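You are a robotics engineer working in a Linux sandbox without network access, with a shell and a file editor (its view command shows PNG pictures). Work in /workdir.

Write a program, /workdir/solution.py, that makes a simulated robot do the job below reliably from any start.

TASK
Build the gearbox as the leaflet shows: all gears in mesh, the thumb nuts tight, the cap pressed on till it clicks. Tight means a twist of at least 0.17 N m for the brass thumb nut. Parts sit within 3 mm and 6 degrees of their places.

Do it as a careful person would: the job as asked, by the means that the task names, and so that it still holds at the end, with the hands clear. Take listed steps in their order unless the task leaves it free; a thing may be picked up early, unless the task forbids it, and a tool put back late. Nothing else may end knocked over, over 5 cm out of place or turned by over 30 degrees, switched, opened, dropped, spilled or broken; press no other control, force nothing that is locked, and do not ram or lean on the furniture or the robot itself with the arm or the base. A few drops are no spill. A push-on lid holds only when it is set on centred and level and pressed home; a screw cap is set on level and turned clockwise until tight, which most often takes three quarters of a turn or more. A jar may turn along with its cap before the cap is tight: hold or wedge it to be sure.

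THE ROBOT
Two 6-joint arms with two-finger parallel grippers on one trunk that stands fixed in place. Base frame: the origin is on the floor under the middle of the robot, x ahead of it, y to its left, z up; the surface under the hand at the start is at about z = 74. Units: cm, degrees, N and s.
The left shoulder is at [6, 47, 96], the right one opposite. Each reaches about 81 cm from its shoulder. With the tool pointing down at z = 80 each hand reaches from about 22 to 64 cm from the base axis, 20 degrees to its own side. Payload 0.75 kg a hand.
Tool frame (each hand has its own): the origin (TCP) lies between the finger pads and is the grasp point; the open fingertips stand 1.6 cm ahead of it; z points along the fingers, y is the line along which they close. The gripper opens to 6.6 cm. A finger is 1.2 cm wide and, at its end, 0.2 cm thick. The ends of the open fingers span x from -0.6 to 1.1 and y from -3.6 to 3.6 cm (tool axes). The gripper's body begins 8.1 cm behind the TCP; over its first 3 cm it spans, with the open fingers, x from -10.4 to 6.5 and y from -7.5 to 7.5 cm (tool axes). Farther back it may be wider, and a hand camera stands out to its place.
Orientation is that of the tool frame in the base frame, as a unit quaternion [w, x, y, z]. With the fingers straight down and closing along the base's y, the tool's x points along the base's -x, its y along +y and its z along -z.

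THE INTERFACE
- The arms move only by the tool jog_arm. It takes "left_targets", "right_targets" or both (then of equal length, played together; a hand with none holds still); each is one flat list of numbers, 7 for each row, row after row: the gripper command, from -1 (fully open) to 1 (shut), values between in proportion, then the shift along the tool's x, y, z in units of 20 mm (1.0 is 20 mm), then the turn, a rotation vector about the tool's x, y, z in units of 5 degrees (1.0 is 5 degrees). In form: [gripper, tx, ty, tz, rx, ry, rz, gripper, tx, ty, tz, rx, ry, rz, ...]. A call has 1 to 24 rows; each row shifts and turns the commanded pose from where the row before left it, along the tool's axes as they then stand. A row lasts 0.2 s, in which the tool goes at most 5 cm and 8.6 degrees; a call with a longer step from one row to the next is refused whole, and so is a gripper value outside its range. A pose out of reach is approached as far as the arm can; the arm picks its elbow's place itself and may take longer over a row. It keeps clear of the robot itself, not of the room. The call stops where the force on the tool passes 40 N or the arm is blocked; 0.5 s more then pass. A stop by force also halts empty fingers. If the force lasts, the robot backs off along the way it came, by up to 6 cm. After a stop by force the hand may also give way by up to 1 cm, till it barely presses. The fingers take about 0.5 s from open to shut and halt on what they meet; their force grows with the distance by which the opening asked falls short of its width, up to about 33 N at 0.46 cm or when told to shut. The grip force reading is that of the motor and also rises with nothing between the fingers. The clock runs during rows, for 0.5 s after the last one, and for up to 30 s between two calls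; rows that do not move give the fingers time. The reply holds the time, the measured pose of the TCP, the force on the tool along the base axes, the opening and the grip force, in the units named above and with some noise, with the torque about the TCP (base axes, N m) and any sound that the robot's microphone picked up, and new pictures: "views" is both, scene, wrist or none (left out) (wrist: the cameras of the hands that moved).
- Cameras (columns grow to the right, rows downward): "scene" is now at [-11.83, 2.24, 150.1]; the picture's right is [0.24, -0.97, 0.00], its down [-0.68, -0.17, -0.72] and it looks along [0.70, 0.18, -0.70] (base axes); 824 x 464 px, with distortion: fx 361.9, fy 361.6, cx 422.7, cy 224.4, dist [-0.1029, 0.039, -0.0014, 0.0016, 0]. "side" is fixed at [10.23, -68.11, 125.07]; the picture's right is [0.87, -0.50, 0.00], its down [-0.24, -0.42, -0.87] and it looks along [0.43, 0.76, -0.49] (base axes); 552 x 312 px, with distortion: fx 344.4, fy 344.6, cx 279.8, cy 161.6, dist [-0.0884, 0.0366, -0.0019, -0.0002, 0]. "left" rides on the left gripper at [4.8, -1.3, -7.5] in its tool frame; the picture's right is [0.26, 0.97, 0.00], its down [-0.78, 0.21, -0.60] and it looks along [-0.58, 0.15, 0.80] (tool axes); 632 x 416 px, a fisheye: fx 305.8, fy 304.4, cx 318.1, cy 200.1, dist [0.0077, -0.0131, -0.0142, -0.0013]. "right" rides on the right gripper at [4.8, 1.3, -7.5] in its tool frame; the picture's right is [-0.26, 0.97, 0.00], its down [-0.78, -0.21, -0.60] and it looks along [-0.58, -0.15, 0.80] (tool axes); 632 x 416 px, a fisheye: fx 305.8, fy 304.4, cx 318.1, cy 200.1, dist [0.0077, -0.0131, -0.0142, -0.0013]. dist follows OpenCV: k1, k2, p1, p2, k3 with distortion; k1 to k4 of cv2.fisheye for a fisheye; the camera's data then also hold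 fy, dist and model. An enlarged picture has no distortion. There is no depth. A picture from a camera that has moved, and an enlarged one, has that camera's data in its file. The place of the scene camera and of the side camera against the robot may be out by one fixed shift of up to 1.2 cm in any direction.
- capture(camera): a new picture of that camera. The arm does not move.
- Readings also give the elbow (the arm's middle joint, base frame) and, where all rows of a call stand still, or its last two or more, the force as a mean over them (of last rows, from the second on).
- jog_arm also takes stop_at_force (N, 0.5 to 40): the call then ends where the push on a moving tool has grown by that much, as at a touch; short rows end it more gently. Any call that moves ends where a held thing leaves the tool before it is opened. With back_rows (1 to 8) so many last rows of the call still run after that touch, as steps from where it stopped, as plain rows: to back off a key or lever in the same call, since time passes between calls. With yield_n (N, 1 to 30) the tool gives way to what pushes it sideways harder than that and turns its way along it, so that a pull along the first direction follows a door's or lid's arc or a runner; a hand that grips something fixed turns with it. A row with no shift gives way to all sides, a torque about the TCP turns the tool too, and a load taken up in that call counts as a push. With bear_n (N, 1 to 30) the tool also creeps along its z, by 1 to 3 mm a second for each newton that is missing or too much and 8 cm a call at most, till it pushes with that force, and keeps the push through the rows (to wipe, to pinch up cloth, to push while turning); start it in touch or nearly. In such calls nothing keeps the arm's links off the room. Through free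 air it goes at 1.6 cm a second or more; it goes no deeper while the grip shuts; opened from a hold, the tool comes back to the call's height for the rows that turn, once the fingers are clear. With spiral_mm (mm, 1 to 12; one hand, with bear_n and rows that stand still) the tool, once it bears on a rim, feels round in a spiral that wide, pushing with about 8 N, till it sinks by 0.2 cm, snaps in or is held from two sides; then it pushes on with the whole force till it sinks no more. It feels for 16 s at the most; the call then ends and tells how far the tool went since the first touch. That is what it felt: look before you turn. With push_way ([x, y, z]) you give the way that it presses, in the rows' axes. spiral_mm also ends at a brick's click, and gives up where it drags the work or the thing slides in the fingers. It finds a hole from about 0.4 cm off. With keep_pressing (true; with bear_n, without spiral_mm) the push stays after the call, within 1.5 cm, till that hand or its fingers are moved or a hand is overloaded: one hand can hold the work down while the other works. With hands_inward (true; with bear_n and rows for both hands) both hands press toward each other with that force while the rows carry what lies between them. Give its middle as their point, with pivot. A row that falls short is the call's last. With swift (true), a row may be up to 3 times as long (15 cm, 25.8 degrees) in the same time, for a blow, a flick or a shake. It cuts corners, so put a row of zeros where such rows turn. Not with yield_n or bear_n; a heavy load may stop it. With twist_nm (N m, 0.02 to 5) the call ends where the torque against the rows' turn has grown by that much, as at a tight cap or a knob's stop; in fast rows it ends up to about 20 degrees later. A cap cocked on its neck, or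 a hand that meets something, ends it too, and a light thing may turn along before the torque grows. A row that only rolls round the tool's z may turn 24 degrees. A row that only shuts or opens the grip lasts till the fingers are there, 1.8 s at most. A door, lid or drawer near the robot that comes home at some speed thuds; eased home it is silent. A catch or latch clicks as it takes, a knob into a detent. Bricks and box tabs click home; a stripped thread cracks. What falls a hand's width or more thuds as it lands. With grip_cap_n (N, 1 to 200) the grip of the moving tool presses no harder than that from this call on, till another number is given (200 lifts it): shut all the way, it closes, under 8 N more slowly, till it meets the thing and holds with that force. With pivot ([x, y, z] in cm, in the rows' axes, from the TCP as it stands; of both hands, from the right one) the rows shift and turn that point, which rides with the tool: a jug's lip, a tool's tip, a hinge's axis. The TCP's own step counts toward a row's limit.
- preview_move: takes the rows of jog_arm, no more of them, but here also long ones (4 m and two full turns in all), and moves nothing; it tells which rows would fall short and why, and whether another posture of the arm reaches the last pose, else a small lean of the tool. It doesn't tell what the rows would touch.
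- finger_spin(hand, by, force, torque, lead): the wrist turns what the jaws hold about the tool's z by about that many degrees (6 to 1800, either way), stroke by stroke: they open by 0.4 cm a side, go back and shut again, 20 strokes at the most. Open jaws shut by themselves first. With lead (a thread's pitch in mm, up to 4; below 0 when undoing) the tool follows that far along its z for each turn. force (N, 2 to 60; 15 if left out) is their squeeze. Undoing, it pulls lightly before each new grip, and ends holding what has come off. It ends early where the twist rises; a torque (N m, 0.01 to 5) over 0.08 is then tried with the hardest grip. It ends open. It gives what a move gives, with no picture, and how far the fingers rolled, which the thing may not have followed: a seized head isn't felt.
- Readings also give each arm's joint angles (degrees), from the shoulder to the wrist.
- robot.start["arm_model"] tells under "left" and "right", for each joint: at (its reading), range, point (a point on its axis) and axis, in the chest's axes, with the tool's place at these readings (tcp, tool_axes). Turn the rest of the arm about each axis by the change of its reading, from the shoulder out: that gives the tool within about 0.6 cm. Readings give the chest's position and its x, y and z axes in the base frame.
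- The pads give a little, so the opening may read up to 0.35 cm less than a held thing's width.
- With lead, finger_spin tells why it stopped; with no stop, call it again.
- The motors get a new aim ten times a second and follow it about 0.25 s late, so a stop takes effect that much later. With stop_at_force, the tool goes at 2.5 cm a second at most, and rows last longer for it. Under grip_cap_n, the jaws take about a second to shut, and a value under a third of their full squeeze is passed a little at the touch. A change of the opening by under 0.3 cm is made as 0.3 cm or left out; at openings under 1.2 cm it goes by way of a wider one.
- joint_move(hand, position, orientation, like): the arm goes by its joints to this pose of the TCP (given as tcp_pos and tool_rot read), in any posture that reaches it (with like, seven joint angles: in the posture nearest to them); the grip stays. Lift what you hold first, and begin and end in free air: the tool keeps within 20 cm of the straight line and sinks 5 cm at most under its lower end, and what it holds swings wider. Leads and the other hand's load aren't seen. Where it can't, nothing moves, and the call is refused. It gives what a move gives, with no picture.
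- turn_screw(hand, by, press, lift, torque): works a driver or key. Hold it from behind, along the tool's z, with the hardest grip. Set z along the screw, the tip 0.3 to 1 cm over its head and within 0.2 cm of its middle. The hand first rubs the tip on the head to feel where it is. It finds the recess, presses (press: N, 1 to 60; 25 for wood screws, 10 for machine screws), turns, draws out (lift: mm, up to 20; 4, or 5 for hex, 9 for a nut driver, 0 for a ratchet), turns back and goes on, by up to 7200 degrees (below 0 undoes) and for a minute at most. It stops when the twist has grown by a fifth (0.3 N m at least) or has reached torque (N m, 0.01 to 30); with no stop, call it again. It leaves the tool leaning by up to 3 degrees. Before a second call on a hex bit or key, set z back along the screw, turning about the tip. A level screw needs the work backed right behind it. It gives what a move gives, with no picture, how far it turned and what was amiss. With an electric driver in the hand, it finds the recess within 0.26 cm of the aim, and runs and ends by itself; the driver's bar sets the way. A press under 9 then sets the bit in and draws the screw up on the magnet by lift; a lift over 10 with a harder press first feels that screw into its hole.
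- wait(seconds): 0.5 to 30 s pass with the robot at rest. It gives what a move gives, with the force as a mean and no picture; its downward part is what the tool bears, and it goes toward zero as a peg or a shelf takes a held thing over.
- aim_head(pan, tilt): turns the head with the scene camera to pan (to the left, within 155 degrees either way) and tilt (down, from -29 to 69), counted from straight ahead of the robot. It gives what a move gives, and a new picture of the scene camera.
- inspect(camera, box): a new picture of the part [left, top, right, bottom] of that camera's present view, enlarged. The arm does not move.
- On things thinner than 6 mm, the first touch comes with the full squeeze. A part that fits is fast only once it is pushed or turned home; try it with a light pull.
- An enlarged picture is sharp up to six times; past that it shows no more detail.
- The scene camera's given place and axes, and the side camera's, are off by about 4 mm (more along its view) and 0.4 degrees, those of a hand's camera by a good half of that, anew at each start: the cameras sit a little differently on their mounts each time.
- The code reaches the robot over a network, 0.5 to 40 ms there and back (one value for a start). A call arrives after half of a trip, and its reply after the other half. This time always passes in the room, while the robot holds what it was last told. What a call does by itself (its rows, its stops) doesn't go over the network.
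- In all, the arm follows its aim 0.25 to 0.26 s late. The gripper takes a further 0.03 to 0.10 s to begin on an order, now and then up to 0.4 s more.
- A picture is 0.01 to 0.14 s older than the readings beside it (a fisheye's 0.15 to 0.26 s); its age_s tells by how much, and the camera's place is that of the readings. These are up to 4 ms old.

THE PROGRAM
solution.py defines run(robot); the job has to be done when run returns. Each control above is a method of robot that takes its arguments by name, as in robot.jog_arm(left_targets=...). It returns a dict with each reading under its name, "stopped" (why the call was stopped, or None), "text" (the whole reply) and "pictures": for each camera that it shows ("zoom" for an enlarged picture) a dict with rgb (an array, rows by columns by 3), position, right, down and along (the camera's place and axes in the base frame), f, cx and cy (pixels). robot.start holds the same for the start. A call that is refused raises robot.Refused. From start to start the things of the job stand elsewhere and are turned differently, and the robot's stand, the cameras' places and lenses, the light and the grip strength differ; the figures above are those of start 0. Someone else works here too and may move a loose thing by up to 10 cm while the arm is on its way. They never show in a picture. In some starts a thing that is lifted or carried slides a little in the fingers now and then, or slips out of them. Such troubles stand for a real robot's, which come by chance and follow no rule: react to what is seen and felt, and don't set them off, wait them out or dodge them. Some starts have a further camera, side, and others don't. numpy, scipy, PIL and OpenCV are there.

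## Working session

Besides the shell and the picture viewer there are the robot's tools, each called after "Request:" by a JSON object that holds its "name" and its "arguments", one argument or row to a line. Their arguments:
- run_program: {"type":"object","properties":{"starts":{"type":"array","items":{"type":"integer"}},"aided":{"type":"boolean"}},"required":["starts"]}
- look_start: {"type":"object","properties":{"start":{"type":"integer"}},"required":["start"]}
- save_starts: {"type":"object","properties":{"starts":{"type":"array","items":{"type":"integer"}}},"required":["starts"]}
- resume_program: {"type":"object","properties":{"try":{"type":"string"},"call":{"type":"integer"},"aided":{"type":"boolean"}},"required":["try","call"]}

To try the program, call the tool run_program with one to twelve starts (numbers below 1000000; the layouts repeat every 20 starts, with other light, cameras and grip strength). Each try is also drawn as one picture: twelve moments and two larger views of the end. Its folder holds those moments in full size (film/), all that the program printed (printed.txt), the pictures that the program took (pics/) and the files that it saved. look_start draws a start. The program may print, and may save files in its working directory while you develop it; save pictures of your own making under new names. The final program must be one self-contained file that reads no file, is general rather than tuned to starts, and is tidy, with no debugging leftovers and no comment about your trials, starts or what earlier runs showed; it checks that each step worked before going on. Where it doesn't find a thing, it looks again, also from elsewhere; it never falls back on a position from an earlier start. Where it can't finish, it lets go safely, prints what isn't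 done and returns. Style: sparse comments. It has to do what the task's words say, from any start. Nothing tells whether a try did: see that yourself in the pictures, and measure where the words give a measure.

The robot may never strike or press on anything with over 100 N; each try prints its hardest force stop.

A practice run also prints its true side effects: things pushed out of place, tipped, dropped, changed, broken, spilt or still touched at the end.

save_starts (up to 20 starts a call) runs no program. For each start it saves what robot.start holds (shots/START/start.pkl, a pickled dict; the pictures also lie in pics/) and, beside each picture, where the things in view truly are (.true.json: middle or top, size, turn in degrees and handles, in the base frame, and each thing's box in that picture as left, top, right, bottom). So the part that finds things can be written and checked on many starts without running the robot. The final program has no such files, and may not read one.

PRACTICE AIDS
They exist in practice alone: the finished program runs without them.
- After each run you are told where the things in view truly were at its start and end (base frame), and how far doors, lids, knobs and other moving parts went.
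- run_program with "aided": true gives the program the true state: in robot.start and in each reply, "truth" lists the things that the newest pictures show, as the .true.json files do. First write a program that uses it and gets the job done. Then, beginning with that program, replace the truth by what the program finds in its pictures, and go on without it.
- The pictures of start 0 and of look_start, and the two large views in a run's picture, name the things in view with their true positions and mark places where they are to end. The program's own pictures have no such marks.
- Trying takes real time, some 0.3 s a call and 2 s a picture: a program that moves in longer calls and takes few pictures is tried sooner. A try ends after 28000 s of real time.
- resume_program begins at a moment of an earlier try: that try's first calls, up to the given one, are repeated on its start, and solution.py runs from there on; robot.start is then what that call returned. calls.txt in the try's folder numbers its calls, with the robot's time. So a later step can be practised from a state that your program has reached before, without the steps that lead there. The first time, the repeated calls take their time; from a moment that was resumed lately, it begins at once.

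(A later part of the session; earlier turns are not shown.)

```bash
cd /workdir; cat src/g_bench.py
```

```text
COUNTS = dict(ring=1, cover=1, sun=1, crank=1, planet=3, bearing=4, cap=1, nut=3)
WIDTHS = dict(bearing=2.2, ring=1.43, planet=2.2, sun=1.9, cover=1.58, nut=2.35, crank=2.6, cap=2.0)
PINCH = np.array([0.3, 0, TIP])
TABLE, PEDESTAL = 74.0, 1.2
HEAD_AIMS = ((0, 55), (14, 50), (-14, 50))
LEANS = (0, 7, 14, 20, 25, 30)
PLATFORM = np.array([(x, y, z + 4 * (abs(y) > 38)) for y in np.arange(-60, 60, 1.5)
                     for x, z in ((17.6, 79), (17.6, 81), (17.6, 83.4), (15.6, 83.4), (13, 83.4), (10, 83.4))])
Plan = namedtuple('Plan', 'cost arm hand width target')


def grips(kind):
    """Where the fingertips may take a part, as poses in its frame; they close along y."""
    if kind == 'ring':
        return [pose(5.885 * heading(a) + 0.45 * Z, yaw=a + side) for a in range(5, 360, 10) for side in (90, -90)]
    if kind == 'cover':
        return [pose(2.5 * heading(a) + 1.3 * Z, yaw=a + side) for a in (0, 120, 240) for side in (0, 180)]
    if kind == 'crank':
        return [pose(0.15 * Z, yaw=side + a) for side in (0, 180) for a in (0, 15, -15)]
    height = dict(bearing=0.05, planet=1.35, sun=3.4, nut=0.25, cap=0.25)[kind]
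    return [pose(height * Z, yaw=a) for a in range(0, 360, 15)]


def holds(kind):
    """The grips of a part, each with its width and a surcharge; the crank's knob serves where its hub is hemmed in."""
    knob = [(T, 1.48, 4) for T in turns(pose((5, 0, 1.9)), 0) if kind == 'crank']
    return [(grip, WIDTHS[kind], 0) for grip in grips(kind)] + knob


def hand_on(grip, lean):
    return grip @ pose(0.4 * abs(np.sin(np.radians(lean))) * Z, tool_down(0, lean)) @ pose(-PINCH)


def tool_yaw(T):
    return bearing_of(T[:3, 1]) - 90


def turns(T, period):
    return [T @ pose(yaw=a) for a in range(0, 360, period or 15)]


def effort(distance):
    """Roughly how awkward it is to work that far from a shoulder."""
    return (np.maximum(distance - 52, 0) / 8) ** 2 + np.maximum(distance - 63, 0) ** 2 / 2


def cheapest(option):
    return option[0]


def outside(outline, points):
    """How far points lie outside the convex hull of an outline, seen from above."""
    sides = ConvexHull(outline[:, :2]).equations
    return (points[:, :2] @ sides[:, :2].T + sides[:, 2]).max(1)


class Part:
    """A part and its pose: on the table while loose, on the base once fitted."""

    def __init__(self, kind, T):
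        self.kind, self.T, self.origin, self.shape = kind, T, T, SHAPES[kind]

    @property
    def place(self):
        return self.T[:3, 3]

    @property
    def points(self):
        return apply(self.T, self.shape.points[::3])


class Bench:
    """What lies where, and how the arms get about, look, take and let go."""

    def __init__(self, robot):
        self.robot = robot
        self.arms = [Arm(robot, 'left'), Arm(robot, 'right')]
        self.arms[0].partner, self.arms[1].partner = self.arms[::-1]
        self.loose, self.fitted, self.shunned, self.clutter = [], [], [], np.zeros((0, 3))
        self.rig = self.busy = self.strip = self.load = self.pending = self.seat = self.head_error = self.errand = None

    @property
    def table(self):
        return self.rig.base[2, 3]

    @property
    def assembly(self):
        return alone('base') + [(part.shape, part.T) for part in self.fitted]

    @property
    def landmarks(self):
        """The assembly, with only those edges that keep their places on the base."""
        return alone('base') + [(LANDMARKS[part.kind], part.T) for part in self.fitted]

    def of_kind(self, kind):
        return [part for part in self.fitted if part.kind == kind]

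    def assembly_points(self):
        return np.vstack([apply(self.rig.base @ T, shape.points[::2]) for shape, T in self.assembly])

    def surroundings(self, skip=None):
        return np.vstack([PLATFORM, self.clutter] + [part.points for part in self.loose if part is not skip])

    def obstacles(self, skip=None):
        pending = [apply(self.rig.base, self.pending.points)] if self.pending and not skip else []
        return np.vstack([self.assembly_points(), self.surroundings(skip)] + pending)

    def rest_pose(self, arm):
        return pose((20, np.sign(arm.chain.shoulder[1]) * 40, 105), tool_down(0))

    def use(self, arm):
        """Clears the other arm out of the way."""
        if self.busy not in (None, arm):
            self.travel(self.busy, self.rest_pose(self.busy))
        self.busy = arm

    def start(self):
        """Finds the base, learns the errors of both arms on it and surveys the table."""
        for arm in self.arms:
            arm.jump(self.rest_pose(arm))
        self.busy = None
        for aim in HEAD_AIMS:
            view = panorama(self.robot, *aim)
            found = Chart(view, TABLE).find('base', 1)
            if found:
                break
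        else:
            raise Setback('the base is not to be seen')
        self.rig = Rig(self.arms, found[0])
        for arm in self.arms:
            self.calibrate(arm)
        self.use(None)
        view = panorama(self.robot, *aim)
        self.head_error = self.rig.base @ inv(self.find_base(view).T)
        self.survey(view)

    def calibrate(self, arm):
        self.use(arm)
        arm.grip, middle, seen = -0.3, self.rig.base[:3, 3] + Z, 0
        azimuth = arm.azimuth(middle)
        for turn, lean in [(0, 25), (35, 24), (-35, 24), (0, 6)] * 2:
            poses = [pose(middle - back * heading(azimuth + 0.6 * turn) + 14 * Z, tool_down(azimuth + turn, lean))
                     for back in range(7, 30)]
            arm.move(min(poses, key=lambda T: arm.stretch(T) > 56))
            seen += self.rig.see_base(arm, arm.look(middle, 11), self.assembly) is not None
            if seen == 4:
                break
        else:
            raise Setback('the hand camera does not find the base')
        arm.open(2.4)
        support = self.rig.see_fingers(arm, arm.look(apply(arm.tool, (0.3, 0, 0.5)), 3.2))
        log('calibrated', arm.side, seen, round(support, 2), arm.error, self.rig.state[30:])  #dbg

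    def find_base(self, view):
        """Fits the base, with what is on it, to a picture of the head camera."""
        base = self.rig.base
        view, sigma = view.crop(base[:3, 3], 24), [1, 1, 1 if self.head_error is None else 0.1, 0.3, 0.3, 5]
        near = view.locate(self.assembly, [base @ pose(yaw=a) for a in (-3, 0, 3)], 2.5, sigma, level=True)
        far = view.locate(self.assembly, [base @ pose(yaw=a) for a in range(-60, 61, 3)], 12, sigma, level=True, keep=6)
        log(' find_base', near.support, far.support, difference(near.T, base), difference(far.T, base))  #dbg
        return far if far.support > near.support + 0.05 else near

    def survey(self, view=None, aim=HEAD_AIMS[0]):
        """Finds the base and all that lies loose on the table."""
        if view is None:
            self.use(None)
            view = panorama(self.robot, *aim)
        view.T = self.head_error @ view.T
        fit = self.find_base(view)
        moved = difference(fit.T, self.rig.base)
        if fit.support > 0.3 and (norm(moved[:2]) > 0.7 or abs(moved[5]) > 2):
            self.rig.state[30:] += moved[[0, 1, 2, 5]] * (1, 1, 0, 1)
            self.rig.loosen(0.5, 2)
        chart, self.loose = Chart(view, self.table), []
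        taken = [(self.rig.base[:3, 3], 7.5)]
        for kind, count in COUNTS.items():
            count -= len(self.of_kind(kind))
            for T in chart.find(kind, count, PEDESTAL * (kind == 'bearing'), taken) if count else []:
                self.loose.append(Part(kind, T))
                taken.append((T[:3, 3], min(SHAPES[kind].radius, 2) + 0.5))
        known = [self.assembly_points()] + [part.points for part in self.loose]
        if self.strip is None:
            spots = [part.place for part in self.loose if part.kind == 'bearing']
            self.strip = np.vstack([np.c_[circle(2.3, p, 8), np.full(8, self.table)] for p in spots])
            self.top = chart.raster([np.vstack(known)], 0)
        area = chart.raster([np.vstack([chart.cells[self.top] + (0, y) for y in (0, 22)])], 1)
        self.clutter = chart.clutter(known + [self.strip], area)
        self.chart = chart
        log('survey', [(p.kind, p.place[:2].round(1).tolist()) for p in self.loose])  #dbg

    def clearance(self, T, solids, points):
        near = points[np.abs(points[:, :2] - T[:2, 3]).max(1) < 20]
        P = apply(inv(T), near[near[:, 2] > min(apply(T, s.corners)[:, 2].min() for s in solids) - 0.05])
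        return min(solid.distance(P).min() for solid in solids) if len(P) else 9.0

    def strain(self, arm, T, gap, points):
        """How awkward a pose of the tool is: far out, twisted, close to things or like one that has just failed."""
        stretch = arm.stretch(T)
        if stretch > 59 or abs(wrap(tool_yaw(T) - arm.azimuth(T[:3, 3]))) > 140:
            return np.inf
        swivel, bend, roll = arm.chain.wrist(T)
        if swivel > 75 or bend < 13 or roll > 150:
            return np.inf
        room = self.clearance(T, hand_solids(round(gap, 1)), points)
        posture = max(stretch - 53, 0) ** 2 / 8 + (max(25 - bend, 0) / 8) ** 2 + (swivel / 90) ** 2 + 0.3 * (roll / 90) ** 2
        failed = sum(max(1.6 - norm(rotvec(inv(T) @ S)) / 25, 0) for other, S in self.shunned
                     if other is arm and norm(S[:3, 3] - T[:3, 3]) < 6.5)
        return posture + failed + 0.3 * max(1.5 - room, 0) + 8 * max(0.45 - room, 0) + 25 * max(0.12 - room, 0)

    def plan(self, part, targets):
        """The least awkward way to take a part and to bring it to one of the target poses."""
        points, known = self.obstacles(part), {}

        def strain(arm, T, gap):
            key = (arm.side, gap, np.rint(T * 50 + 0.123).astype(int).tobytes())
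            if key not in known:
                known[key] = self.strain(arm, T, gap, points)
            return known[key]

        best = Plan(np.inf, None, None, None, None)
        for arm, lean, (grip, width, surcharge) in product(self.arms, LEANS, holds(part.kind)):
            hand = hand_on(grip, lean)
            first = surcharge + 0.6 * (lean / 20) ** 2 + strain(arm, part.T @ hand, width + 1.3)
            for target in targets if first < best.cost else []:
                cost = first + strain(arm, target @ hand, width + 0.7)
                if cost < best.cost:
                    best = Plan(cost, arm, hand, width, target)
        return best

    def travel(self, arm, goal):
        """Up, across and down to `goal`, no higher than needed."""
        start, points, self.errand = arm.tool, self.obstacles(self.load), (arm, goal)
        solids = hand_solids(round(max(arm.gap, 3.3 * (1 - arm.grip)), 1))
        if self.load:
            edges = self.load.shape.points
            solids = solids + [Solid(apply(arm.held, np.vstack([edges, edges * (1, 1, 0)])[::3]))]
        a, b = (wrap(tool_yaw(T) - arm.azimuth(T[:3, 3])) for T in (start, goal))
        swing = b - a + wrap(arm.azimuth(goal[:3, 3]) - arm.azimuth(start[:3, 3]))
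        untwisted = pose(goal[:3, 3], rot(-swing * Z) @ goal[:3, :3])
        way = []
        for share in np.linspace(0, 1, 4 * int(max(norm(goal[:3, 3] - start[:3, 3]) / 3.4, abs(swing) / 7.2)) + 5):
            T = between(start, untwisted, share)
            way.append(pose(T[:3, 3], rot(share * swing * Z) @ T[:3, :3]))
        for level in min(start[2, 3], goal[2, 3]) + np.arange(0, 30, 1.0):
            raised = [pose(max(level - T[2, 3], 0) * Z) @ T for T in way]
            if all(self.clearance(pose(-1.4 * Z) @ T, solids, points) > 0.9 for T in raised[::-1]):
                break
        log(' travel', arm.side, goal[:3, 3], 'level', round(level, 1))  #dbg
        arm.move(raised[0], *raised[::4], goal)

    def see_base(self, arm, others=()):
        self.rig.loosen(0.3, 1.5)
        view = arm.look(self.rig.base[:3, 3] + 2.5 * Z, 7.5)
        before = self.rig.base  #dbg
        support = self.rig.see_base(arm, view, self.landmarks, others)
        log(' base', support, difference(self.rig.base, before)[[0, 1, 5]])  #dbg
        snap('base', view, self.landmarks, self.rig.base, others)  #dbg
        if support is None:
            raise Setback('the base is not where it was')
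        return view

    def spot(self, arm, part):
        """Measures a loose part with the hand camera."""
        shape, period = part.shape, PERIODS[part.kind]
        view = arm.look(apply(part.T, shape.middle + Z * shape.height / 2), max(shape.radius, shape.height / 2) + 1.6)
        guesses = [part.T @ pose(yaw=a) for a in (np.arange(-12, 13, 2) if period else [0])]
        if part.kind == 'bearing':
            head = self.chart.view
            guesses = [pose(head.on_level(head.project(part.place), self.table + foot)) for foot in (0, PEDESTAL)]
        fit = view.locate(alone(part.kind), guesses, 1.5, [0.5, 0.5, 0.15, 0.3, 0.3, 4 if period else 0.01], level=True, keep=4)
        log(' spot', part.kind, round(fit.support, 2), difference(fit.T, part.T))  #dbg
        snap('spot', view, alone(part.kind), fit.T)  #dbg
        if fit.support < 0.4:
            raise Setback(f'the {part.kind} is not where it was')
        part.T = pose(fit.T[:3, 3], yaw=yaw_of(fit.T))

    def take(self, arm, goal, width, height=1.1):
        """Brings the tool down to `goal` and closes the fingers on something that wide."""
        for _ in range(2):
            arm.line_up(goal, PINCH, 0.09, height)
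            if -0.3 < arm.dip(goal, PINCH, 0.2, -0.05) < 0.4:
                break
        if arm.over(goal, PINCH) > 0.4:
            raise Setback('the fingers do not get down')
        arm.shut()
        log(' gap', arm.gap, (apply(arm.tool, PINCH) - apply(goal, PINCH)) * 10)  #dbg
        if not -0.5 < arm.gap - width < 0.35:
            raise Setback('the fingers missed')

    def pick(self, part, plan):
        arm, width = plan.arm, plan.width
        log('PICK', part.kind, part.place, 'cost', plan.cost, arm.side, 'lean', tilt_of(-plan.hand), 'stretch', arm.stretch(part.T @ plan.hand), arm.stretch(plan.target @ plan.hand))  #dbg
        self.use(arm)
        roomy = self.clearance(part.T @ plan.hand, hand_solids(round(width + 2.2, 1)), self.obstacles(part)) > 0.6
        arm.grip = 1 - (width + (2.2 if roomy else 1.3)) / 3.3
        self.travel(arm, pose(4.5 * Z) @ part.T @ plan.hand)
        self.spot(arm, part)
        self.take(arm, part.T @ plan.hand, width, np.clip(part.shape.layers[0].z1 + 0.5, 1.2, 1.9))
        self.grasped(plan, part)
        arm.move(pose(2.5 * Z) @ arm.tool, pace=1.5)

    def grasped(self, plan, part):
        plan.arm.held = inv(plan.arm.tool) @ part.T
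        plan.arm.held[1, 3] = inv(plan.hand)[1, 3]
        self.load = part

    def in_hand(self, arm):
        """Measures how the load sits in the fingers."""
        kind, shape = self.load.kind, self.load.shape
        view = arm.look(apply(arm.tool @ arm.held, shape.middle + Z * shape.height / 2), max(shape.radius, shape.height / 2) + 0.8)
        swings = [(0, a, 0) for a in (-8, -4, 0, 4, 8)] + [(a, 0, 0) for a in (-6, -3, 3, 6)]
        guesses = [arm.tool @ pose(PINCH, rot(swing)) @ pose(-PINCH) @ arm.held for swing in swings]
        guesses += [arm.tool @ arm.held @ pose(yaw=a) for a in (-12, -8, -4, 4, 8, 12) if PERIODS[kind]]
        sigma = [0.2, 0.2, 0.15, 3, 3, 4 if PERIODS[kind] else 0.01]
        fit = view.locate(alone(kind), guesses, 0.6, sigma, keep=5)
        if fit.support < 0.47:
            swings = self.rig.random.normal(size=(300, 3)) * (4, 14, 6)
            guesses = [arm.tool @ pose(PINCH, rot(swing)) @ pose(-PINCH) @ arm.held for swing in swings]
            other = view.locate(alone(kind), guesses, 1.2, np.multiply(sigma, 2), keep=15)
            fit = other if other.support > fit.support + 0.04 else fit
        log(' hand', kind, round(fit.support, 2), arm.gap, difference(inv(arm.tool) @ fit.T, arm.held))  #dbg
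        snap('hand', view, alone(kind), fit.T)  #dbg
        if fit.support < 0.35:
            raise Setback(f'the {kind} has slipped')
        turn = yaw_of(inv(arm.tool @ arm.held) @ fit.T)
        arm.held = inv(arm.tool) @ fit.T @ pose(yaw=wrap(turn, PERIODS[kind] or 1) - turn)

    def release(self, arm):
        arm.relax()
        arm.open(arm.gap + 1.0)
        self.load = None
        arm.rise(4.5)

    def put_down(self, arm, T):
        part = self.load
        self.travel(arm, pose(2 * Z) @ T @ inv(arm.held))
        with suppress(Setback):
            self.in_hand(arm)
        if tilt_of(arm.tool @ arm.held) > 6:
            arm.move(pose(2 * Z) @ T @ inv(arm.held), pace=1.5)
        arm.lower(pose(-0.1 * Z) @ T @ inv(arm.held), arm.held[:3, 3], 6, 0.6, np.inf)
        rest = arm.tool @ arm.held
        part.T = pose(np.r_[rest[:2, 3], self.table], yaw=yaw_of(rest))
        self.release(arm)

    def free_spots(self, part, goal, keep_off=()):
        """Bare places from which a part is easily brought to `goal`, the best first, as a cost and the poses that fit."""
        chart, shape, cells = self.chart, part.shape, self.chart.cells.reshape(-1, 2)
        room = cKDTree(np.vstack([self.obstacles(part), self.strip])[:, :2]).query(cells, distance_upper_bound=5)[0]
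        room = np.min([room] + [outside(outline, cells) for outline in keep_off], 0).reshape(chart.SIZE)
        usable = cv2.erode(np.uint8(chart.bare), np.ones((5, 5), np.uint8)) & cv2.dilate(np.uint8(self.top), np.ones((25, 25), np.uint8))
        room = np.where(usable, room, 0)
        spots = chart.cells[::4, ::4][room[::4, ::4] > 1.2]
        ways = [pose(yaw=yaw_of(part.T) + a) @ pose(-shape.middle) for a in range(0, 360, 15)]
        outline = shape.points[ConvexHull(shape.points[:, :2]).vertices] - shape.middle
        area = np.vstack([outline * k for k in (0.35, 0.7, 1)]) + shape.middle
        rooms = np.array([chart.at(room, spots[:, None] + apply(T, area)[:, :2]).min(1) for T in ways])
        there = np.min([effort(np.maximum(arm.distance(spots), arm.distance(part.place))) for arm in self.arms], 0)
        onward = np.min([effort(np.maximum(arm.distance(spots), arm.distance(goal))) for arm in self.arms], 0)
        cost = there + onward + np.maximum(4.5 - rooms.max(0), 0) ** 2 / 5 + np.maximum(28 - spots[:, 0], 0) / 4
        cost += np.linalg.norm(spots - part.place[:2], axis=1) / 40
        best, chosen = [], []
        for k in np.argsort(cost):
            if rooms[:, k].max() > 1.0 and len(best) < 5 and all(norm(spots[k] - other) > 3 for other in chosen):
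                least = max(1.0, min(rooms[:, k].max() - 1, 2.5))
                best.append((cost[k], [pose(np.r_[spots[k], self.table]) @ T for T, r in zip(ways, rooms[:, k]) if r > least]))
                chosen.append(spots[k])
        return best

    def relay(self, part, goal, keep_off=()):
        """Sets a part down where it is out of the way and in easy reach."""
        options = [(cost, self.plan(part, targets)) for cost, targets in self.free_spots(part, goal, keep_off)]
        cost, plan = min([(cost + plan.cost, plan) for cost, plan in options], key=cheapest, default=(np.inf, None))
        if cost > 30:
            return False
        log('RELAY', part.kind, plan.target[:2, 3], cost)  #dbg
        self.pick(part, plan)
        self.put_down(plan.arm, plan.target)
        return True

    def park(self, arm):
        """Sets the load down on the nearest bare place."""
        part, points = self.load, self.obstacles(self.load)
        origin, part.T = pose(np.r_[part.origin[:2, 3], self.table], yaw=yaw_of(part.origin)), arm.tool @ arm.held
        spots = self.free_spots(part, self.rig.base[:3, 3]) + [(20 * (part.kind == 'bearing') + 2, turns(origin, PERIODS[part.kind]))]
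        cost, T = min([(cost + self.strain(arm, T @ inv(arm.held), arm.gap + 1, points), T)
                       for cost, targets in spots for T in targets], key=cheapest)
        if cost == np.inf:
            raise Setback(f'there is no place for the {part.kind}')
        self.put_down(arm, T)
        self.pending = None

    def back_off(self, arm, carrying):
        with suppress(Setback):
            arm.relax()
        if arm is self.busy and not carrying and arm.grip > 0.9:
            with suppress(Setback):
                arm.open(arm.gap + 0.8)
        away = (arm is not self.busy) * 4 * heading(bearing_of(arm.tool[:3, 3] - self.rig.base[:3, 3]))
        for pace in (1.5, 4.5, 4.5) if arm.tool[2, 3] < self.table + 14 else ():
            with suppress(Setback):
                arm.move(pose(max(pace - 0.2, 0) * Z) @ arm.tool, pose(6 * Z + away) @ arm.tool, pace=pace)
                break

    def withdraw(self):
        """Empties both hands and takes them away from the work, wherever they are."""
        for arm in sorted(self.arms, key=lambda arm: arm is self.busy):
            carrying = arm is self.busy and self.load is not None and arm.gap > WIDTHS[self.load.kind] / 2
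            if arm is self.busy and not carrying:
                self.load = None
            if self.rig and (carrying or norm(arm.tool[:3, 3] - self.rest_pose(arm)[:3, 3]) > 4):
                self.back_off(arm, carrying)
                if carrying:
                    self.park(arm)
                with suppress(Setback):
                    self.travel(arm, self.rest_pose(arm))
            arm.jump(self.rest_pose(arm))
        self.busy = None
```

```bash
cd /workdir; cat src/h_job.py
```

```text
# The seat's height on the base; over it, where a part meets its guide, counts as entered, is let go and counts as home;
# how far it may stray on the way down; the opening and the height on the part for pressing it home.
Fitting = namedtuple('Fitting', 'seat entry entered release home stray press_gap press_height')
FITTINGS = dict(bearing=Fitting(1.33, 1.42, 1.1, 0.55, 0.17, 0.26, 1.25, 0.7),
                ring=Fitting(1.2, 2.5, 0.6, 0, 0.17, 0.6, 0.0, 1.19),
                planet=Fitting(1.3, 1.15, 0.45, 0, 0.23, 0.27, 1.2, 2.3),
                sun=Fitting(1.3, 1.25, 0.45, 0, 0.23, 0.25, 0.0, 7.2),
                cover=Fitting(2.5, 2.95, 1.6, 0, 0.17, 0.6, 3.0, 2.2),
                nut=Fitting(4.7, 1.15, 0.85, 0.55, 0.3, 0.25, 0, 0),
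                crank=Fitting(6.7, 1.05, 0.45, 0, 0.3, 0.5, 1.8, 0.95),
                cap=Fitting(7.7, 0.8, 0.55, 0.3, 0.05, 0.3, 0.7, 1.3))
FOOTPRINT = [np.c_[box(*limits), np.zeros(4)] for limits in ((-7.1, 7.1, -7.1, 7.1), (-10.1, -7, -2, 2))]
STEPS = ['bearing'] * 4 + ['ring'] + ['planet'] * 3 + ['sun', 'cover'] + ['nut'] * 3 + ['crank', 'cap']
TIGHT, PITCH, NUT_GAP = 0.17, 0.1, 3.05


def leading_corner(T):
    """The point of the fingertips that touches first when the tool comes down at the pose T."""
    return PINCH - 0.5 * X * np.clip(T[2, 0] / 0.09, -1, 1)


def sweep(arm, stud, stroke):
    """Points around the space that a hand over `stud` takes up while it rolls between the two angles of `stroke`."""
    motor = polar(13.5, arm.azimuth(stud) - np.linspace(stroke[0] - 22, stroke[1] + 22, 30))
    rings = [(circle(r, n=48), z) for r, z in ((5, 4), (7, 6), (10, 8), (10, 10.5), (10, 13), (9, 16), (9, 19), (9, 23))]
    return stud + np.array([np.r_[p, z] for ring, z in rings + [(motor, z) for z in (10, 13, 16, 19)] for p in ring])


class Job(Bench):
    """The steps of the leaflet."""
    phase, clicks, station = 30, 0, None

    @property
    def heard(self):
        return sum(arm.clicks for arm in self.arms)

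    def swept(self, station):
        return [np.vstack([apply(self.rig.base, outline), apply(station, outline)]) for outline in FOOTPRINT]

    def in_the_way(self, station):
        areas = self.swept(station)
        return [part for part in self.loose if min(outside(area, part.points).min() for area in areas) < 1.2]

    def choose_station(self, anew):
        """A place for the base between the arms, where every stud can be reached from straight above."""
        base, fixed, options = self.rig.base, np.vstack([self.strip, self.clutter]), []
        front = self.chart.cells[self.top][:, 0].min()
        for place in [base[:3, 3]] + [(x, y, self.table) for x in range(32, 46) for y in range(-12, 13)]:
            station = pose(place, base[:3, :3])
            studs = np.min([arm.distance(apply(station, np.c_[STUDS, np.zeros(3)])) for arm in self.arms], 0)
            cost = 0.5 * effort(studs + 7).sum() + max(studs.max() - 56, 0) ** 2 + min(3 * max(abs(place[1]) - 2, 0), 15)
            shift = norm(station[:3, 3] - base[:3, 3])
            if anew and shift < 2:
                continue
            far = [arm.distance(station[:3, 3]) for arm in self.arms]
            for part in self.loose:
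                direct = min(effort(max(d, arm.distance(part.place))) for d, arm in zip(far, self.arms))
                cost += 0.4 * min(direct, 2.5 + effort(min(far)))
            cost += 10 * max(0.8 - min(outside(area, fixed).min() for area in self.swept(station)), 0)
            cost += sum(1.2 + 0.5 * part.shape.radius for part in self.in_the_way(station)) + 3 * max(front + 6 - place[0], 0)
            options.append((cost + 0.08 * shift + 3.0 * (shift > 0), station))
        log('station', [(round(c, 1), T[:2, 3].round(1).tolist()) for c, T in sorted(options, key=cheapest)[:3]])  #dbg
        return min(options, key=cheapest)[1]

    def drag(self, station):
        """Tows the base by the post that leads the way or by the sun's shaft, or part of the way by its tab."""
        base, near, others = self.rig.base, self.obstacles(), self.surroundings()
        way = station[:3, 3] - base[:3, 3]
        handles = [(pose(np.r_[p, 2.2], yaw=a), 1.29, 1.0) for p in STUDS for a in range(0, 360, 15)]
        handles += [(pose((-9.6, 0, 1.8), yaw=a), 0.85, min(1, 4 / norm(way))) for a in (90, -90)]
        handles += [(sun.T @ grip, WIDTHS['sun'], 1.0) for sun in self.of_kind('sun') for grip in turns(pose(4.6 * Z), 0)]
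        options = []
        for grip, width, share in handles:
            lever = base[:3, :3] @ grip[:3, 3]
            skew = abs(np.cross(lever, way)[2]) / norm(way) / 4 + (lever @ way < -norm(way))
            for arm in self.arms:
                for lean in LEANS + (35, 40):
                    hand = hand_on(grip @ pose(lean / 60 * X), lean)
                    cost = skew + 0.4 * (lean / 20) ** 2 + self.strain(arm, base @ hand, width + 1.3, near)
                    if cost < 30:
                        cost += self.strain(arm, pose(share * way) @ base @ hand, width + 1.0, others)
                        options.append((cost, arm, hand, width, min(share, 7 / norm(way)) if lean > 14 else share))
        cost, arm, hand, width, share = min(options, key=cheapest)
        log('DRAG', cost, arm.side, 'lean', tilt_of(-hand), 'width', width, way)  #dbg
        self.use(arm)
        arm.grip = 1 - (width + 1.3) / 3.3
        self.travel(arm, pose(5.5 * Z) @ base @ hand)
        self.see_base(arm)
        self.take(arm, self.rig.base @ hand, width)
        held, goal = inv(arm.tool) @ self.rig.base, pose(share * way) @ arm.tool
        self.rig.loosen(0.5, 5)
        arm.move(goal, pace=1.0)
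        for _ in range(2):
            arm.shift((apply(goal, PINCH) - apply(arm.tool, PINCH)) * (1, 1, 0), 2)
        self.rig.state[30:32] = (arm.tool @ held)[:2, 3]
        self.release(arm)
        self.see_base(arm)

    def place_base(self, anew=False):
        for _ in range(12):
            station = self.choose_station(anew)
            if norm(station[:3, 3] - self.rig.base[:3, 3]) < 0.1:
                self.station = station[:3, 3]
                return
            blockers = self.in_the_way(station)
            for part in sorted(blockers, key=lambda part: -part.shape.height):
                if not self.relay(part, station[:3, 3], self.swept(station)):
                    raise Setback(f'there is no place for the {part.kind}')
            if not blockers:
                self.drag(station)
                anew = False
            self.survey()
        raise Setback('the base does not get within reach')

    def seats(self, kind):
        """The poses on the base that the next part of this kind may take."""
        places, yaw, period = [(0, 0)], 0, PERIODS[kind]
        if kind == 'bearing':
            places = PINS
        elif kind == 'planet':
            places, yaw = PINS[1:], 15 - 3 * yaw_of(self.of_kind('ring')[0].T)
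        elif kind == 'sun':
            phases = [15 - yaw_of(planet.T) for planet in self.of_kind('planet')]
            yaw, period = phases[0] + np.mean([wrap(phase - phases[0], 30) for phase in phases]), 30
        elif kind == 'cover':
            yaw = 30
        elif kind == 'nut':
            places = STUDS
        elif kind in ('crank', 'cap'):
            sun = self.of_kind('sun')[0].T
            places, yaw, period = [apply(sun, 6.5 * Z)[:2]], yaw_of(sun) + self.phase, 60 if kind == 'crank' else 0
        vacant = [p for p in places if all(norm(part.place[:2] - p) > 1 for part in self.of_kind(kind))]
        return [T for p in vacant for T in turns(pose(np.r_[p, FITTINGS[kind].seat], yaw=yaw), period)]

    def fetch(self, kind):
        """Picks up the next part of a kind and holds it over its seat. Gives the arm and that seat."""
        targets = [self.rig.base @ seat for seat in self.seats(kind)]
        for aim in HEAD_AIMS:
            if not any(part.kind == kind for part in self.loose):
                self.survey(aim=aim)
        parts = [part for part in self.loose if part.kind == kind]
        if not parts:
            raise Setback(f'no {kind} is to be seen')
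        part = min(parts, key=lambda part: norm(part.place - self.rig.base[:3, 3]))
        goal = min(targets, key=lambda T: norm(T[:3, 3] - part.place))[:3, 3]
        for bound in (3.5, 7, 12, np.inf):
            plan = self.plan(part, targets)
            log('plan', kind, plan.cost)  #dbg
            if plan.cost < bound + 2 * (kind == 'ring') or bound == np.inf or not self.relay(part, goal):
                break
        if plan.cost > 15:
            raise Setback(f'the {kind} is out of reach')
        seat = inv(self.rig.base) @ plan.target
        self.pick(part, plan)
        clear = max(FITTINGS[kind].entry + 2.4, self.height() - seat[2, 3] + 1.5 if kind in ('ring', 'cover', 'crank') else 0)
        self.travel(plan.arm, pose(clear * Z) @ plan.target @ inv(plan.arm.held))
        return plan.arm, seat

    def height(self):
        return max(T[2, 3] + shape.height for shape, T in self.assembly)

    def measure(self, view, part, extra=(), lifts=()):
        """Fits a part that is on the base, perhaps lifted or cocked, to the picture. Gives the share of its edges found."""
        base, period = self.rig.base, PERIODS[part.kind]
        others = [(shape, base @ T) for shape, T in self.assembly if T is not part.T] + list(extra)

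        def best(guesses, *sigma):
            fits = [view.refine(alone(part.kind), T, sigma + (5 if period else 0.01,), others) for T in guesses]
            return max(fits, key=lambda fit: fit.support)

        raised = [base @ pose(lift * Z) @ part.T for lift in lifts or [0]]
        sways = [0.24 * heading(a) for a in range(0, 360, 60) if part.kind in ('crank', 'cap')]
        turned = [pose(yaw=a) for a in (np.linspace(-1, 1, 5) * min(0.4 * period, 12) if period else [0])]
        guesses = [T @ turn for T in raised for turn in turned] + [T @ pose(sway) for T in raised for sway in sways]
        play = 0.1 if sways else 0.05
        fit = best(guesses, play, play, 0.5 if lifts else 0.03, 30 * play, 30 * play)
        if lifts and fit.support < 0.5:
            cocked = [pose(R=rot(tilt * heading(a))) for tilt in (3.5, 8, 16) for a in range(0, 360, 60)]
            other = best([T @ tilt for T in raised for tilt in cocked], 0.08, 0.08, 0.5, 4, 4)
            fit = other if other.support > fit.support + 0.04 else fit
        log(' measure', part.kind, fit.support, offset(inv(base @ part.T) @ fit.T))  #dbg
        snap('m' + part.kind, view, alone(part.kind), fit.T, others)  #dbg
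        if fit.support > 0.3:
            part.T = inv(base) @ fit.T
        return fit.support

    def see_shaft(self):
        """Measures where the top of the sun's shaft is and, while it is bare, how its hexagon is turned."""
        sun, = self.of_kind('sun')
        self.revisit(Part('cap', pose(apply(sun.T, 6.4 * Z))))
        self.see_base(self.busy)
        T, shaft = self.rig.base @ sun.T, [(SHAFT, pose(-5.4 * Z))]
        cranks = [(crank.shape, self.rig.base @ crank.T) for crank in self.of_kind('crank')]
        view = self.busy.look(apply(T, 6.3 * Z), 2.0)
        guesses = [T @ pose(5.4 * Z, yaw=a) for a in ([0] if cranks else range(0, 60, 5))]
        fit = view.locate(shaft, guesses, 0.7, [0.1, 0.1, 0.03, 1, 1, 5], cranks, level=True, keep=6)
        log(' shaft', fit.support, offset(inv(guesses[0]) @ fit.T))  #dbg
        snap('shaft', view, shaft, fit.T, cranks)  #dbg
        if fit.support > 0.3:
            top = inv(self.rig.base) @ fit.T
            sun.T = pose(np.r_[apply(top, Z)[:2], FITTINGS['sun'].seat], yaw=yaw_of(top))

    def aim(self, arm, seat):
        """Looks at the load and the base. Gives the load's seat and the tool's pose for it."""
        kind = self.load.kind
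        self.in_hand(arm)
        load = [(self.load.shape, arm.tool @ arm.held)]
        view = self.see_base(arm, load)
        for mate in self.of_kind(dict(planet='ring', sun='planet').get(kind)):
            self.measure(view, mate, load)
        seat = min(self.seats(kind), key=lambda T: norm(difference(T, seat) * np.repeat([20, 1], 3)))
        goal = self.rig.base @ seat @ inv(arm.held)
        if tilt_of(inv(arm.tool) @ goal) > 12 and self.strain(arm, goal, arm.gap + 0.7, self.obstacles(self.load)) > 12:
            raise Setback(f'the {kind} has turned in the fingers')
        return seat, goal

    def insert(self, arm, seat):
        """Lowers the load onto its seat, drawing back and aiming anew where it does not enter."""
        kind = self.load.kind
        fitting = FITTINGS[kind]
        for tried in range(7):
            above, stray = arm.tool, fitting.stray + 0.01 * tried
            seat, goal = self.aim(arm, seat)
            foot, entry = arm.held[:3, 3], fitting.entry * Z
            if kind == 'cover' and tried % 2 == 0:
                entry = entry + self.rig.base[:3, :2] @ self.of_kind('sun')[0].place[:2] * 0.7
            elif kind == 'planet':
                entry = entry - self.rig.base[:3, :2] @ seat[:2, 3] * 0.015
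            arm.line_up(pose(entry) @ goal, foot, 0.05)
            arm.dip(pose(entry) @ goal, foot, 0.08, 0.25)
            force, stride = (9, 0.3) if fitting.release else (6, 0.4)
            arm.lower(pose(fitting.release * Z) @ goal, foot, force, stride, stray)
            if arm.over(goal, foot) < fitting.entered and (arm.beside(goal, foot) < stray or not fitting.release):
                return seat
            log(' NOT IN')  #dbg
            self.phase += 20 * (kind == 'crank')
            arm.relax()
            arm.rise(above[2, 3] - arm.tool[2, 3])
        raise Setback(f'the {kind} does not go in')

    def press(self, arm, part, seat, beyond):
        """Presses a part home with the fingertips."""
        fitting, turned = FITTINGS[part.kind], pose(R=arm.tool[:3, :3])
        corner = leading_corner(turned)
        goal = pose(apply(self.rig.base @ seat, fitting.press_height * Z)) @ turned @ pose(-corner)
        lift = part.place[2] - seat[2, 3]
        arm.open(fitting.press_gap)
        self.travel(arm, pose(max(lift + 2.5, 4.5 * (part.kind == 'cover')) * Z) @ goal)
        arm.line_up(pose(lift * Z) @ goal, corner, 0.07)
        arm.dip(pose(lift * Z) @ goal, corner, 0.1, 0.05)
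        with suppress(Setback):
            if arm.lower(pose(-beyond * Z) @ goal, corner, 27, 0.15, 0.28) < 0.15:
                arm.push(goal, corner, 18)
        log(' pressed', (apply(arm.tool, corner) - apply(goal, corner)) * 10)  #dbg
        arm.relax()
        arm.rise(4.5)

    def check(self, arm, part, seat):
        """How far a part that has been let go stands above its seat; infinite if it is not there."""
        view, last = self.see_base(arm, [(part.shape, self.rig.base @ part.T)]), part.T
        part.T = seat.copy()
        support = self.measure(view, part, lifts=list(np.arange(0, FITTINGS[part.kind].entry + 0.2, 0.25)))
        truth(part.kind); log(' place', part.kind, part.place, tilt_of(part.T))  #dbg
        if support < 0.3:
            part.T = last
            return np.inf
        return part.place[2] - seat[2, 3]

    def way_in(self, helper, arm, stud):
        """How the free hand gets onto the ring: the cost, a pose outside, the pose there and the stroke left to the other."""
        options = []
        for spot in apply(self.rig.base, np.c_[repeated(polar(5.95, np.array([60, 80, 100, 120])), 3), np.full(12, 2.4)]):
            for way in helper.azimuth(spot) + np.arange(-75, 76, 15) if norm(spot - stud) > 6.5 else []:
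                for lean, roll in product((30, 38, 46, 54), range(-150, 151, 30)):
                    touch = pose(spot, tool_down(way, lean)) @ pose(yaw=roll)
                    touch = touch @ pose(-leading_corner(touch))
                    low = min(apply(touch, solid.corners)[:, 2].min() for solid in PALM) - self.table
                    back = pose(7 * Z + 5 * (spot - stud) / norm(spot - stud)) @ touch
                    options.append((max(3 - low, 0) ** 2 + lean / 40, back, touch))
        best = (np.inf, None, None, None)
        for length in (167, 143, 119, 95):
            stroke = (-160, length - 160) if arm.side == 'left' else (160 - length, 160)
            points = np.vstack([self.obstacles(), sweep(arm, stud, stroke)])
            for cost, back, touch in options:
                cost += (167 - length) / 70
                for T in (pose(0.5 * Z) @ touch, pose(2 * Z) @ touch, back):
                    cost += self.strain(helper, T, 0, points) if cost < best[0] else 0
                if cost < best[0]:
                    best = cost, back, touch, stroke
        return best

    def steady(self, helper, back, touch):
        """Holds the base down with the free hand."""
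        helper.grip, corner = 1.0, leading_corner(touch)
        self.travel(helper, back)
        helper.line_up(touch, corner, 0.12, 0.7)
        helper.dip(touch, corner, 0.15, 0)
        if helper.lower(pose(-0.6 * Z) @ touch, corner, 9, 0.3) < 0.1:
            raise Setback('the free hand missed the ring')

    def run_down(self, arm, stroke, due, level, twist):
        """Turns the nut stroke by stroke, gently toward the end, until it resists. Gives the turn that is still due."""
        while due > -720:
            arm.regrip(stroke[0], NUT_GAP)
            sunk = level - arm.tool[2, 3]
            if abs(arm.gap - WIDTHS['nut']) > 0.35 or sunk > 0.55:
                raise Setback('the fingers lost the nut')
            try:
                arm.jog(arm.roll_rows(stroke[1], 23.9 if due > 520 else 8), twist_nm=twist)
            except Setback as stop:
                if 'torque' not in str(stop):
                    raise
                return due - (arm.q[5] * arm.chain.hand_of_roll - stroke[0])
            due -= np.ptp(stroke)
            log(' stroke', due, arm.gap, arm.reply[arm.side + '_wrist_torque'][2], arm.tool[:3, 3], arm.reply[arm.partner.side + '_contact_force'])  #dbg
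            if abs(sunk) > 0.15:
                arm.shift(np.clip(sunk, -0.25, 0.25) * Z)
        return due

    def wring(self, arm):
        """Turns the nut on in small steps until it is well tight. Gives the twist that it bore."""
        idle, torques = np.mean([arm.creep(2) for _ in range(4)]), [0]
        arm.shut()
        for _ in range(15):
            torques.append(arm.creep(3) - idle)
            twist = np.mean(sorted(torques)[-2:])
            if twist > TIGHT + 0.08 or twist > max(TIGHT + 0.04, torques[-1] + 0.08):
                break
        log(' twist', idle, np.array(torques), arm.gap, arm.reply[arm.side + '_finger_force'], arm.tool[:3, 3], arm.reply[arm.partner.side + '_contact_force'])  #dbg
        arm.open(NUT_GAP)
        return twist

    def access(self, nut, seat):
        """The cost, the hand that turns, the one that holds, the latter's two poses and the stroke."""
        stud, points, options = (self.rig.base @ seat)[:3, 3], self.obstacles(nut), []
        for arm, helper in (self.arms, self.arms[::-1]):
            cost = self.strain(arm, pose(stud + (0.7 + TIP) * Z, tool_down(arm.azimuth(stud))), NUT_GAP, points)
            if cost < 10:
                more, *way = self.way_in(helper, arm, stud)
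                options.append((cost + more, arm, helper, *way))
        return min(options, key=cheapest, default=[np.inf] * 6)

    def tighten(self, nut, seat):
        """Screws a nut home with one hand while the other holds the base."""
        cost, arm, helper, back, touch, stroke = self.access(nut, seat)
        if cost > 22:
            self.place_base(anew=True)
            raise Setback('the hands could not get at the nut')
        log('STEADY', cost, arm.side, stroke, apply(touch, PINCH), tilt_of(-touch), helper.chain.wrist(touch))  #dbg
        planned, lift = self.rig.base, max(nut.place[2] - seat[2, 3], 0)
        stud = (planned @ seat)[:3, 3]
        around = pose(stud + (max(lift + 0.2, 0.7) + TIP) * Z, tool_down(arm.azimuth(stud))) @ pose(-0.1 * X)
        self.use(arm)
        arm.grip = 1 - (NUT_GAP + 0.5) / 3.3
        self.travel(arm, pose(4.5 * Z) @ around)
        self.see_base(arm)
        moved = self.rig.base @ inv(planned)
        self.take(arm, moved @ around, WIDTHS['nut'], 1.6)
        arm.relax()
        arm.regrip(np.mean(stroke), NUT_GAP)
        self.steady(helper, moved @ back, moved @ touch)
        pressing, due = helper.command, lift / PITCH * 360
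        for tried in range(6):
            if tried or lift > 0.05:
                due = self.run_down(arm, stroke, due, (moved @ around)[2, 3], 0.09 + 0.015 * tried) - 45
            arm.open(NUT_GAP)
            helper.send([pressing])
            arm.jog(arm.roll_rows(np.mean(stroke) - 30))
            twist = self.wring(arm)
            if twist > TIGHT + 0.04 or due < -720:
                break
        helper.relax()
        helper.move(pose(1.5 * Z) @ helper.tool, moved @ back)
        self.travel(helper, self.rest_pose(helper))
        arm.rise(4.5)
        arm.jog(arm.roll_rows(0))
        if self.check(arm, nut, seat) > FITTINGS['nut'].home or twist < TIGHT + 0.04:
            raise Setback('the nut is not tight')
        print(f'nut tightened to {twist:.2f} N m')

    def revisit(self, part):
        """Brings a hand over a part that has been put on the base."""
        there = self.rig.base @ part.T
        plan = self.plan(Part(part.kind, there), [there])
        if plan.arm is None:
            raise Setback(f'the {part.kind} is out of reach')
        self.use(plan.arm)
        plan.arm.grip = 1 - (plan.width + 1.3) / 3.3
        self.travel(plan.arm, pose(4.5 * Z) @ there @ plan.hand)
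        return plan

    def deposit(self, arm, seat):
        self.clicks, self.seat, self.pending = self.heard, seat, Part(self.load.kind, seat)
        self.pending.origin = self.load.origin
        self.seat = self.insert(arm, seat)
        self.pending.T = inv(self.rig.base) @ arm.tool @ arm.held
        self.loose.remove(self.load)
        self.release(arm)

    def retake(self, part, plan):
        """Lifts a part that has not found its seat."""
        self.take(plan.arm, pose(0.2 * Z) @ self.rig.base @ part.T @ plan.hand, plan.width, 1.8)
        part.T = self.rig.base @ part.T
        self.grasped(plan, part)
        self.loose.append(part)
        self.pending = None
        plan.arm.rise(FITTINGS[part.kind].entry + 2)

    def fit(self, kind):
        """Puts the next part of a kind on the base, unless one is there already, and brings it home."""
        entered, home = FITTINGS[kind].entered, FITTINGS[kind].home
        if sum(part.kind == kind for part in self.loose + self.fitted) == COUNTS[kind]:
            self.pending = None
        if norm(self.rig.base[:3, 3] - self.station) > 6:
            self.place_base()
        if self.pending is None:
            if kind in ('cover', 'crank', 'cap'):
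                self.see_shaft()
            self.deposit(*self.fetch(kind))
        else:
            plan = self.revisit(self.pending)
            if self.check(plan.arm, self.pending, self.seat) > entered + 0.25:
                self.retake(self.pending, plan)
                self.deposit(plan.arm, self.seat)
        arm, part, seat = self.busy, self.pending, self.seat
        lift = self.check(arm, part, seat)
        if lift > entered + 0.25:
            raise Setback(f'the {kind} is not on its seat')
        if kind == 'nut':
            self.tighten(part, seat)
        else:
            for beyond in (-0.05, 0, 0.1, 0.2, 0.3):
                if lift == np.inf or (self.heard > self.clicks if kind == 'cap' else lift < home):
                    break
                self.press(arm, part, seat, beyond)
                lift = self.check(arm, part, seat)
            if lift > home + 0.08 and not (kind == 'cap' and self.heard > self.clicks):
                raise Setback(f'the {kind} does not go home')
        self.fitted.append(part)
        self.pending = None

    def attempt(self, step, *arguments):
        """Does a step, and after a setback clears the hands, looks anew and tries again."""
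        self.shunned = []
        for tried in range(8):
            try:
                if tried:
                    self.withdraw()
                    if self.head_error is not None:
                        self.survey()
                return step(*arguments)
            except (Setback, self.robot.Refused) as setback:
                print('setback:', setback)
                self.shunned += [self.errand] if self.errand else []
                log('SETBACK', setback)  #dbg
        raise Setback('it failed again and again')

    def build(self):
        self.attempt(self.start)
        self.attempt(self.place_base)
        checkpoint(self, 'base')  #dbg
        for kind in STEPS[len(self.fitted):]:
            self.attempt(self.fit, kind)
            checkpoint(self, kind)  #dbg


def run(robot):
    job = Job(robot)
    try:
        job.build()
        print('the gearbox is built')
    except Setback as setback:
        print(f'not done ({setback}):', ', '.join(STEPS[len(job.fitted):]))
    finally:
        with suppress(Setback, robot.Refused):
            job.withdraw()
```

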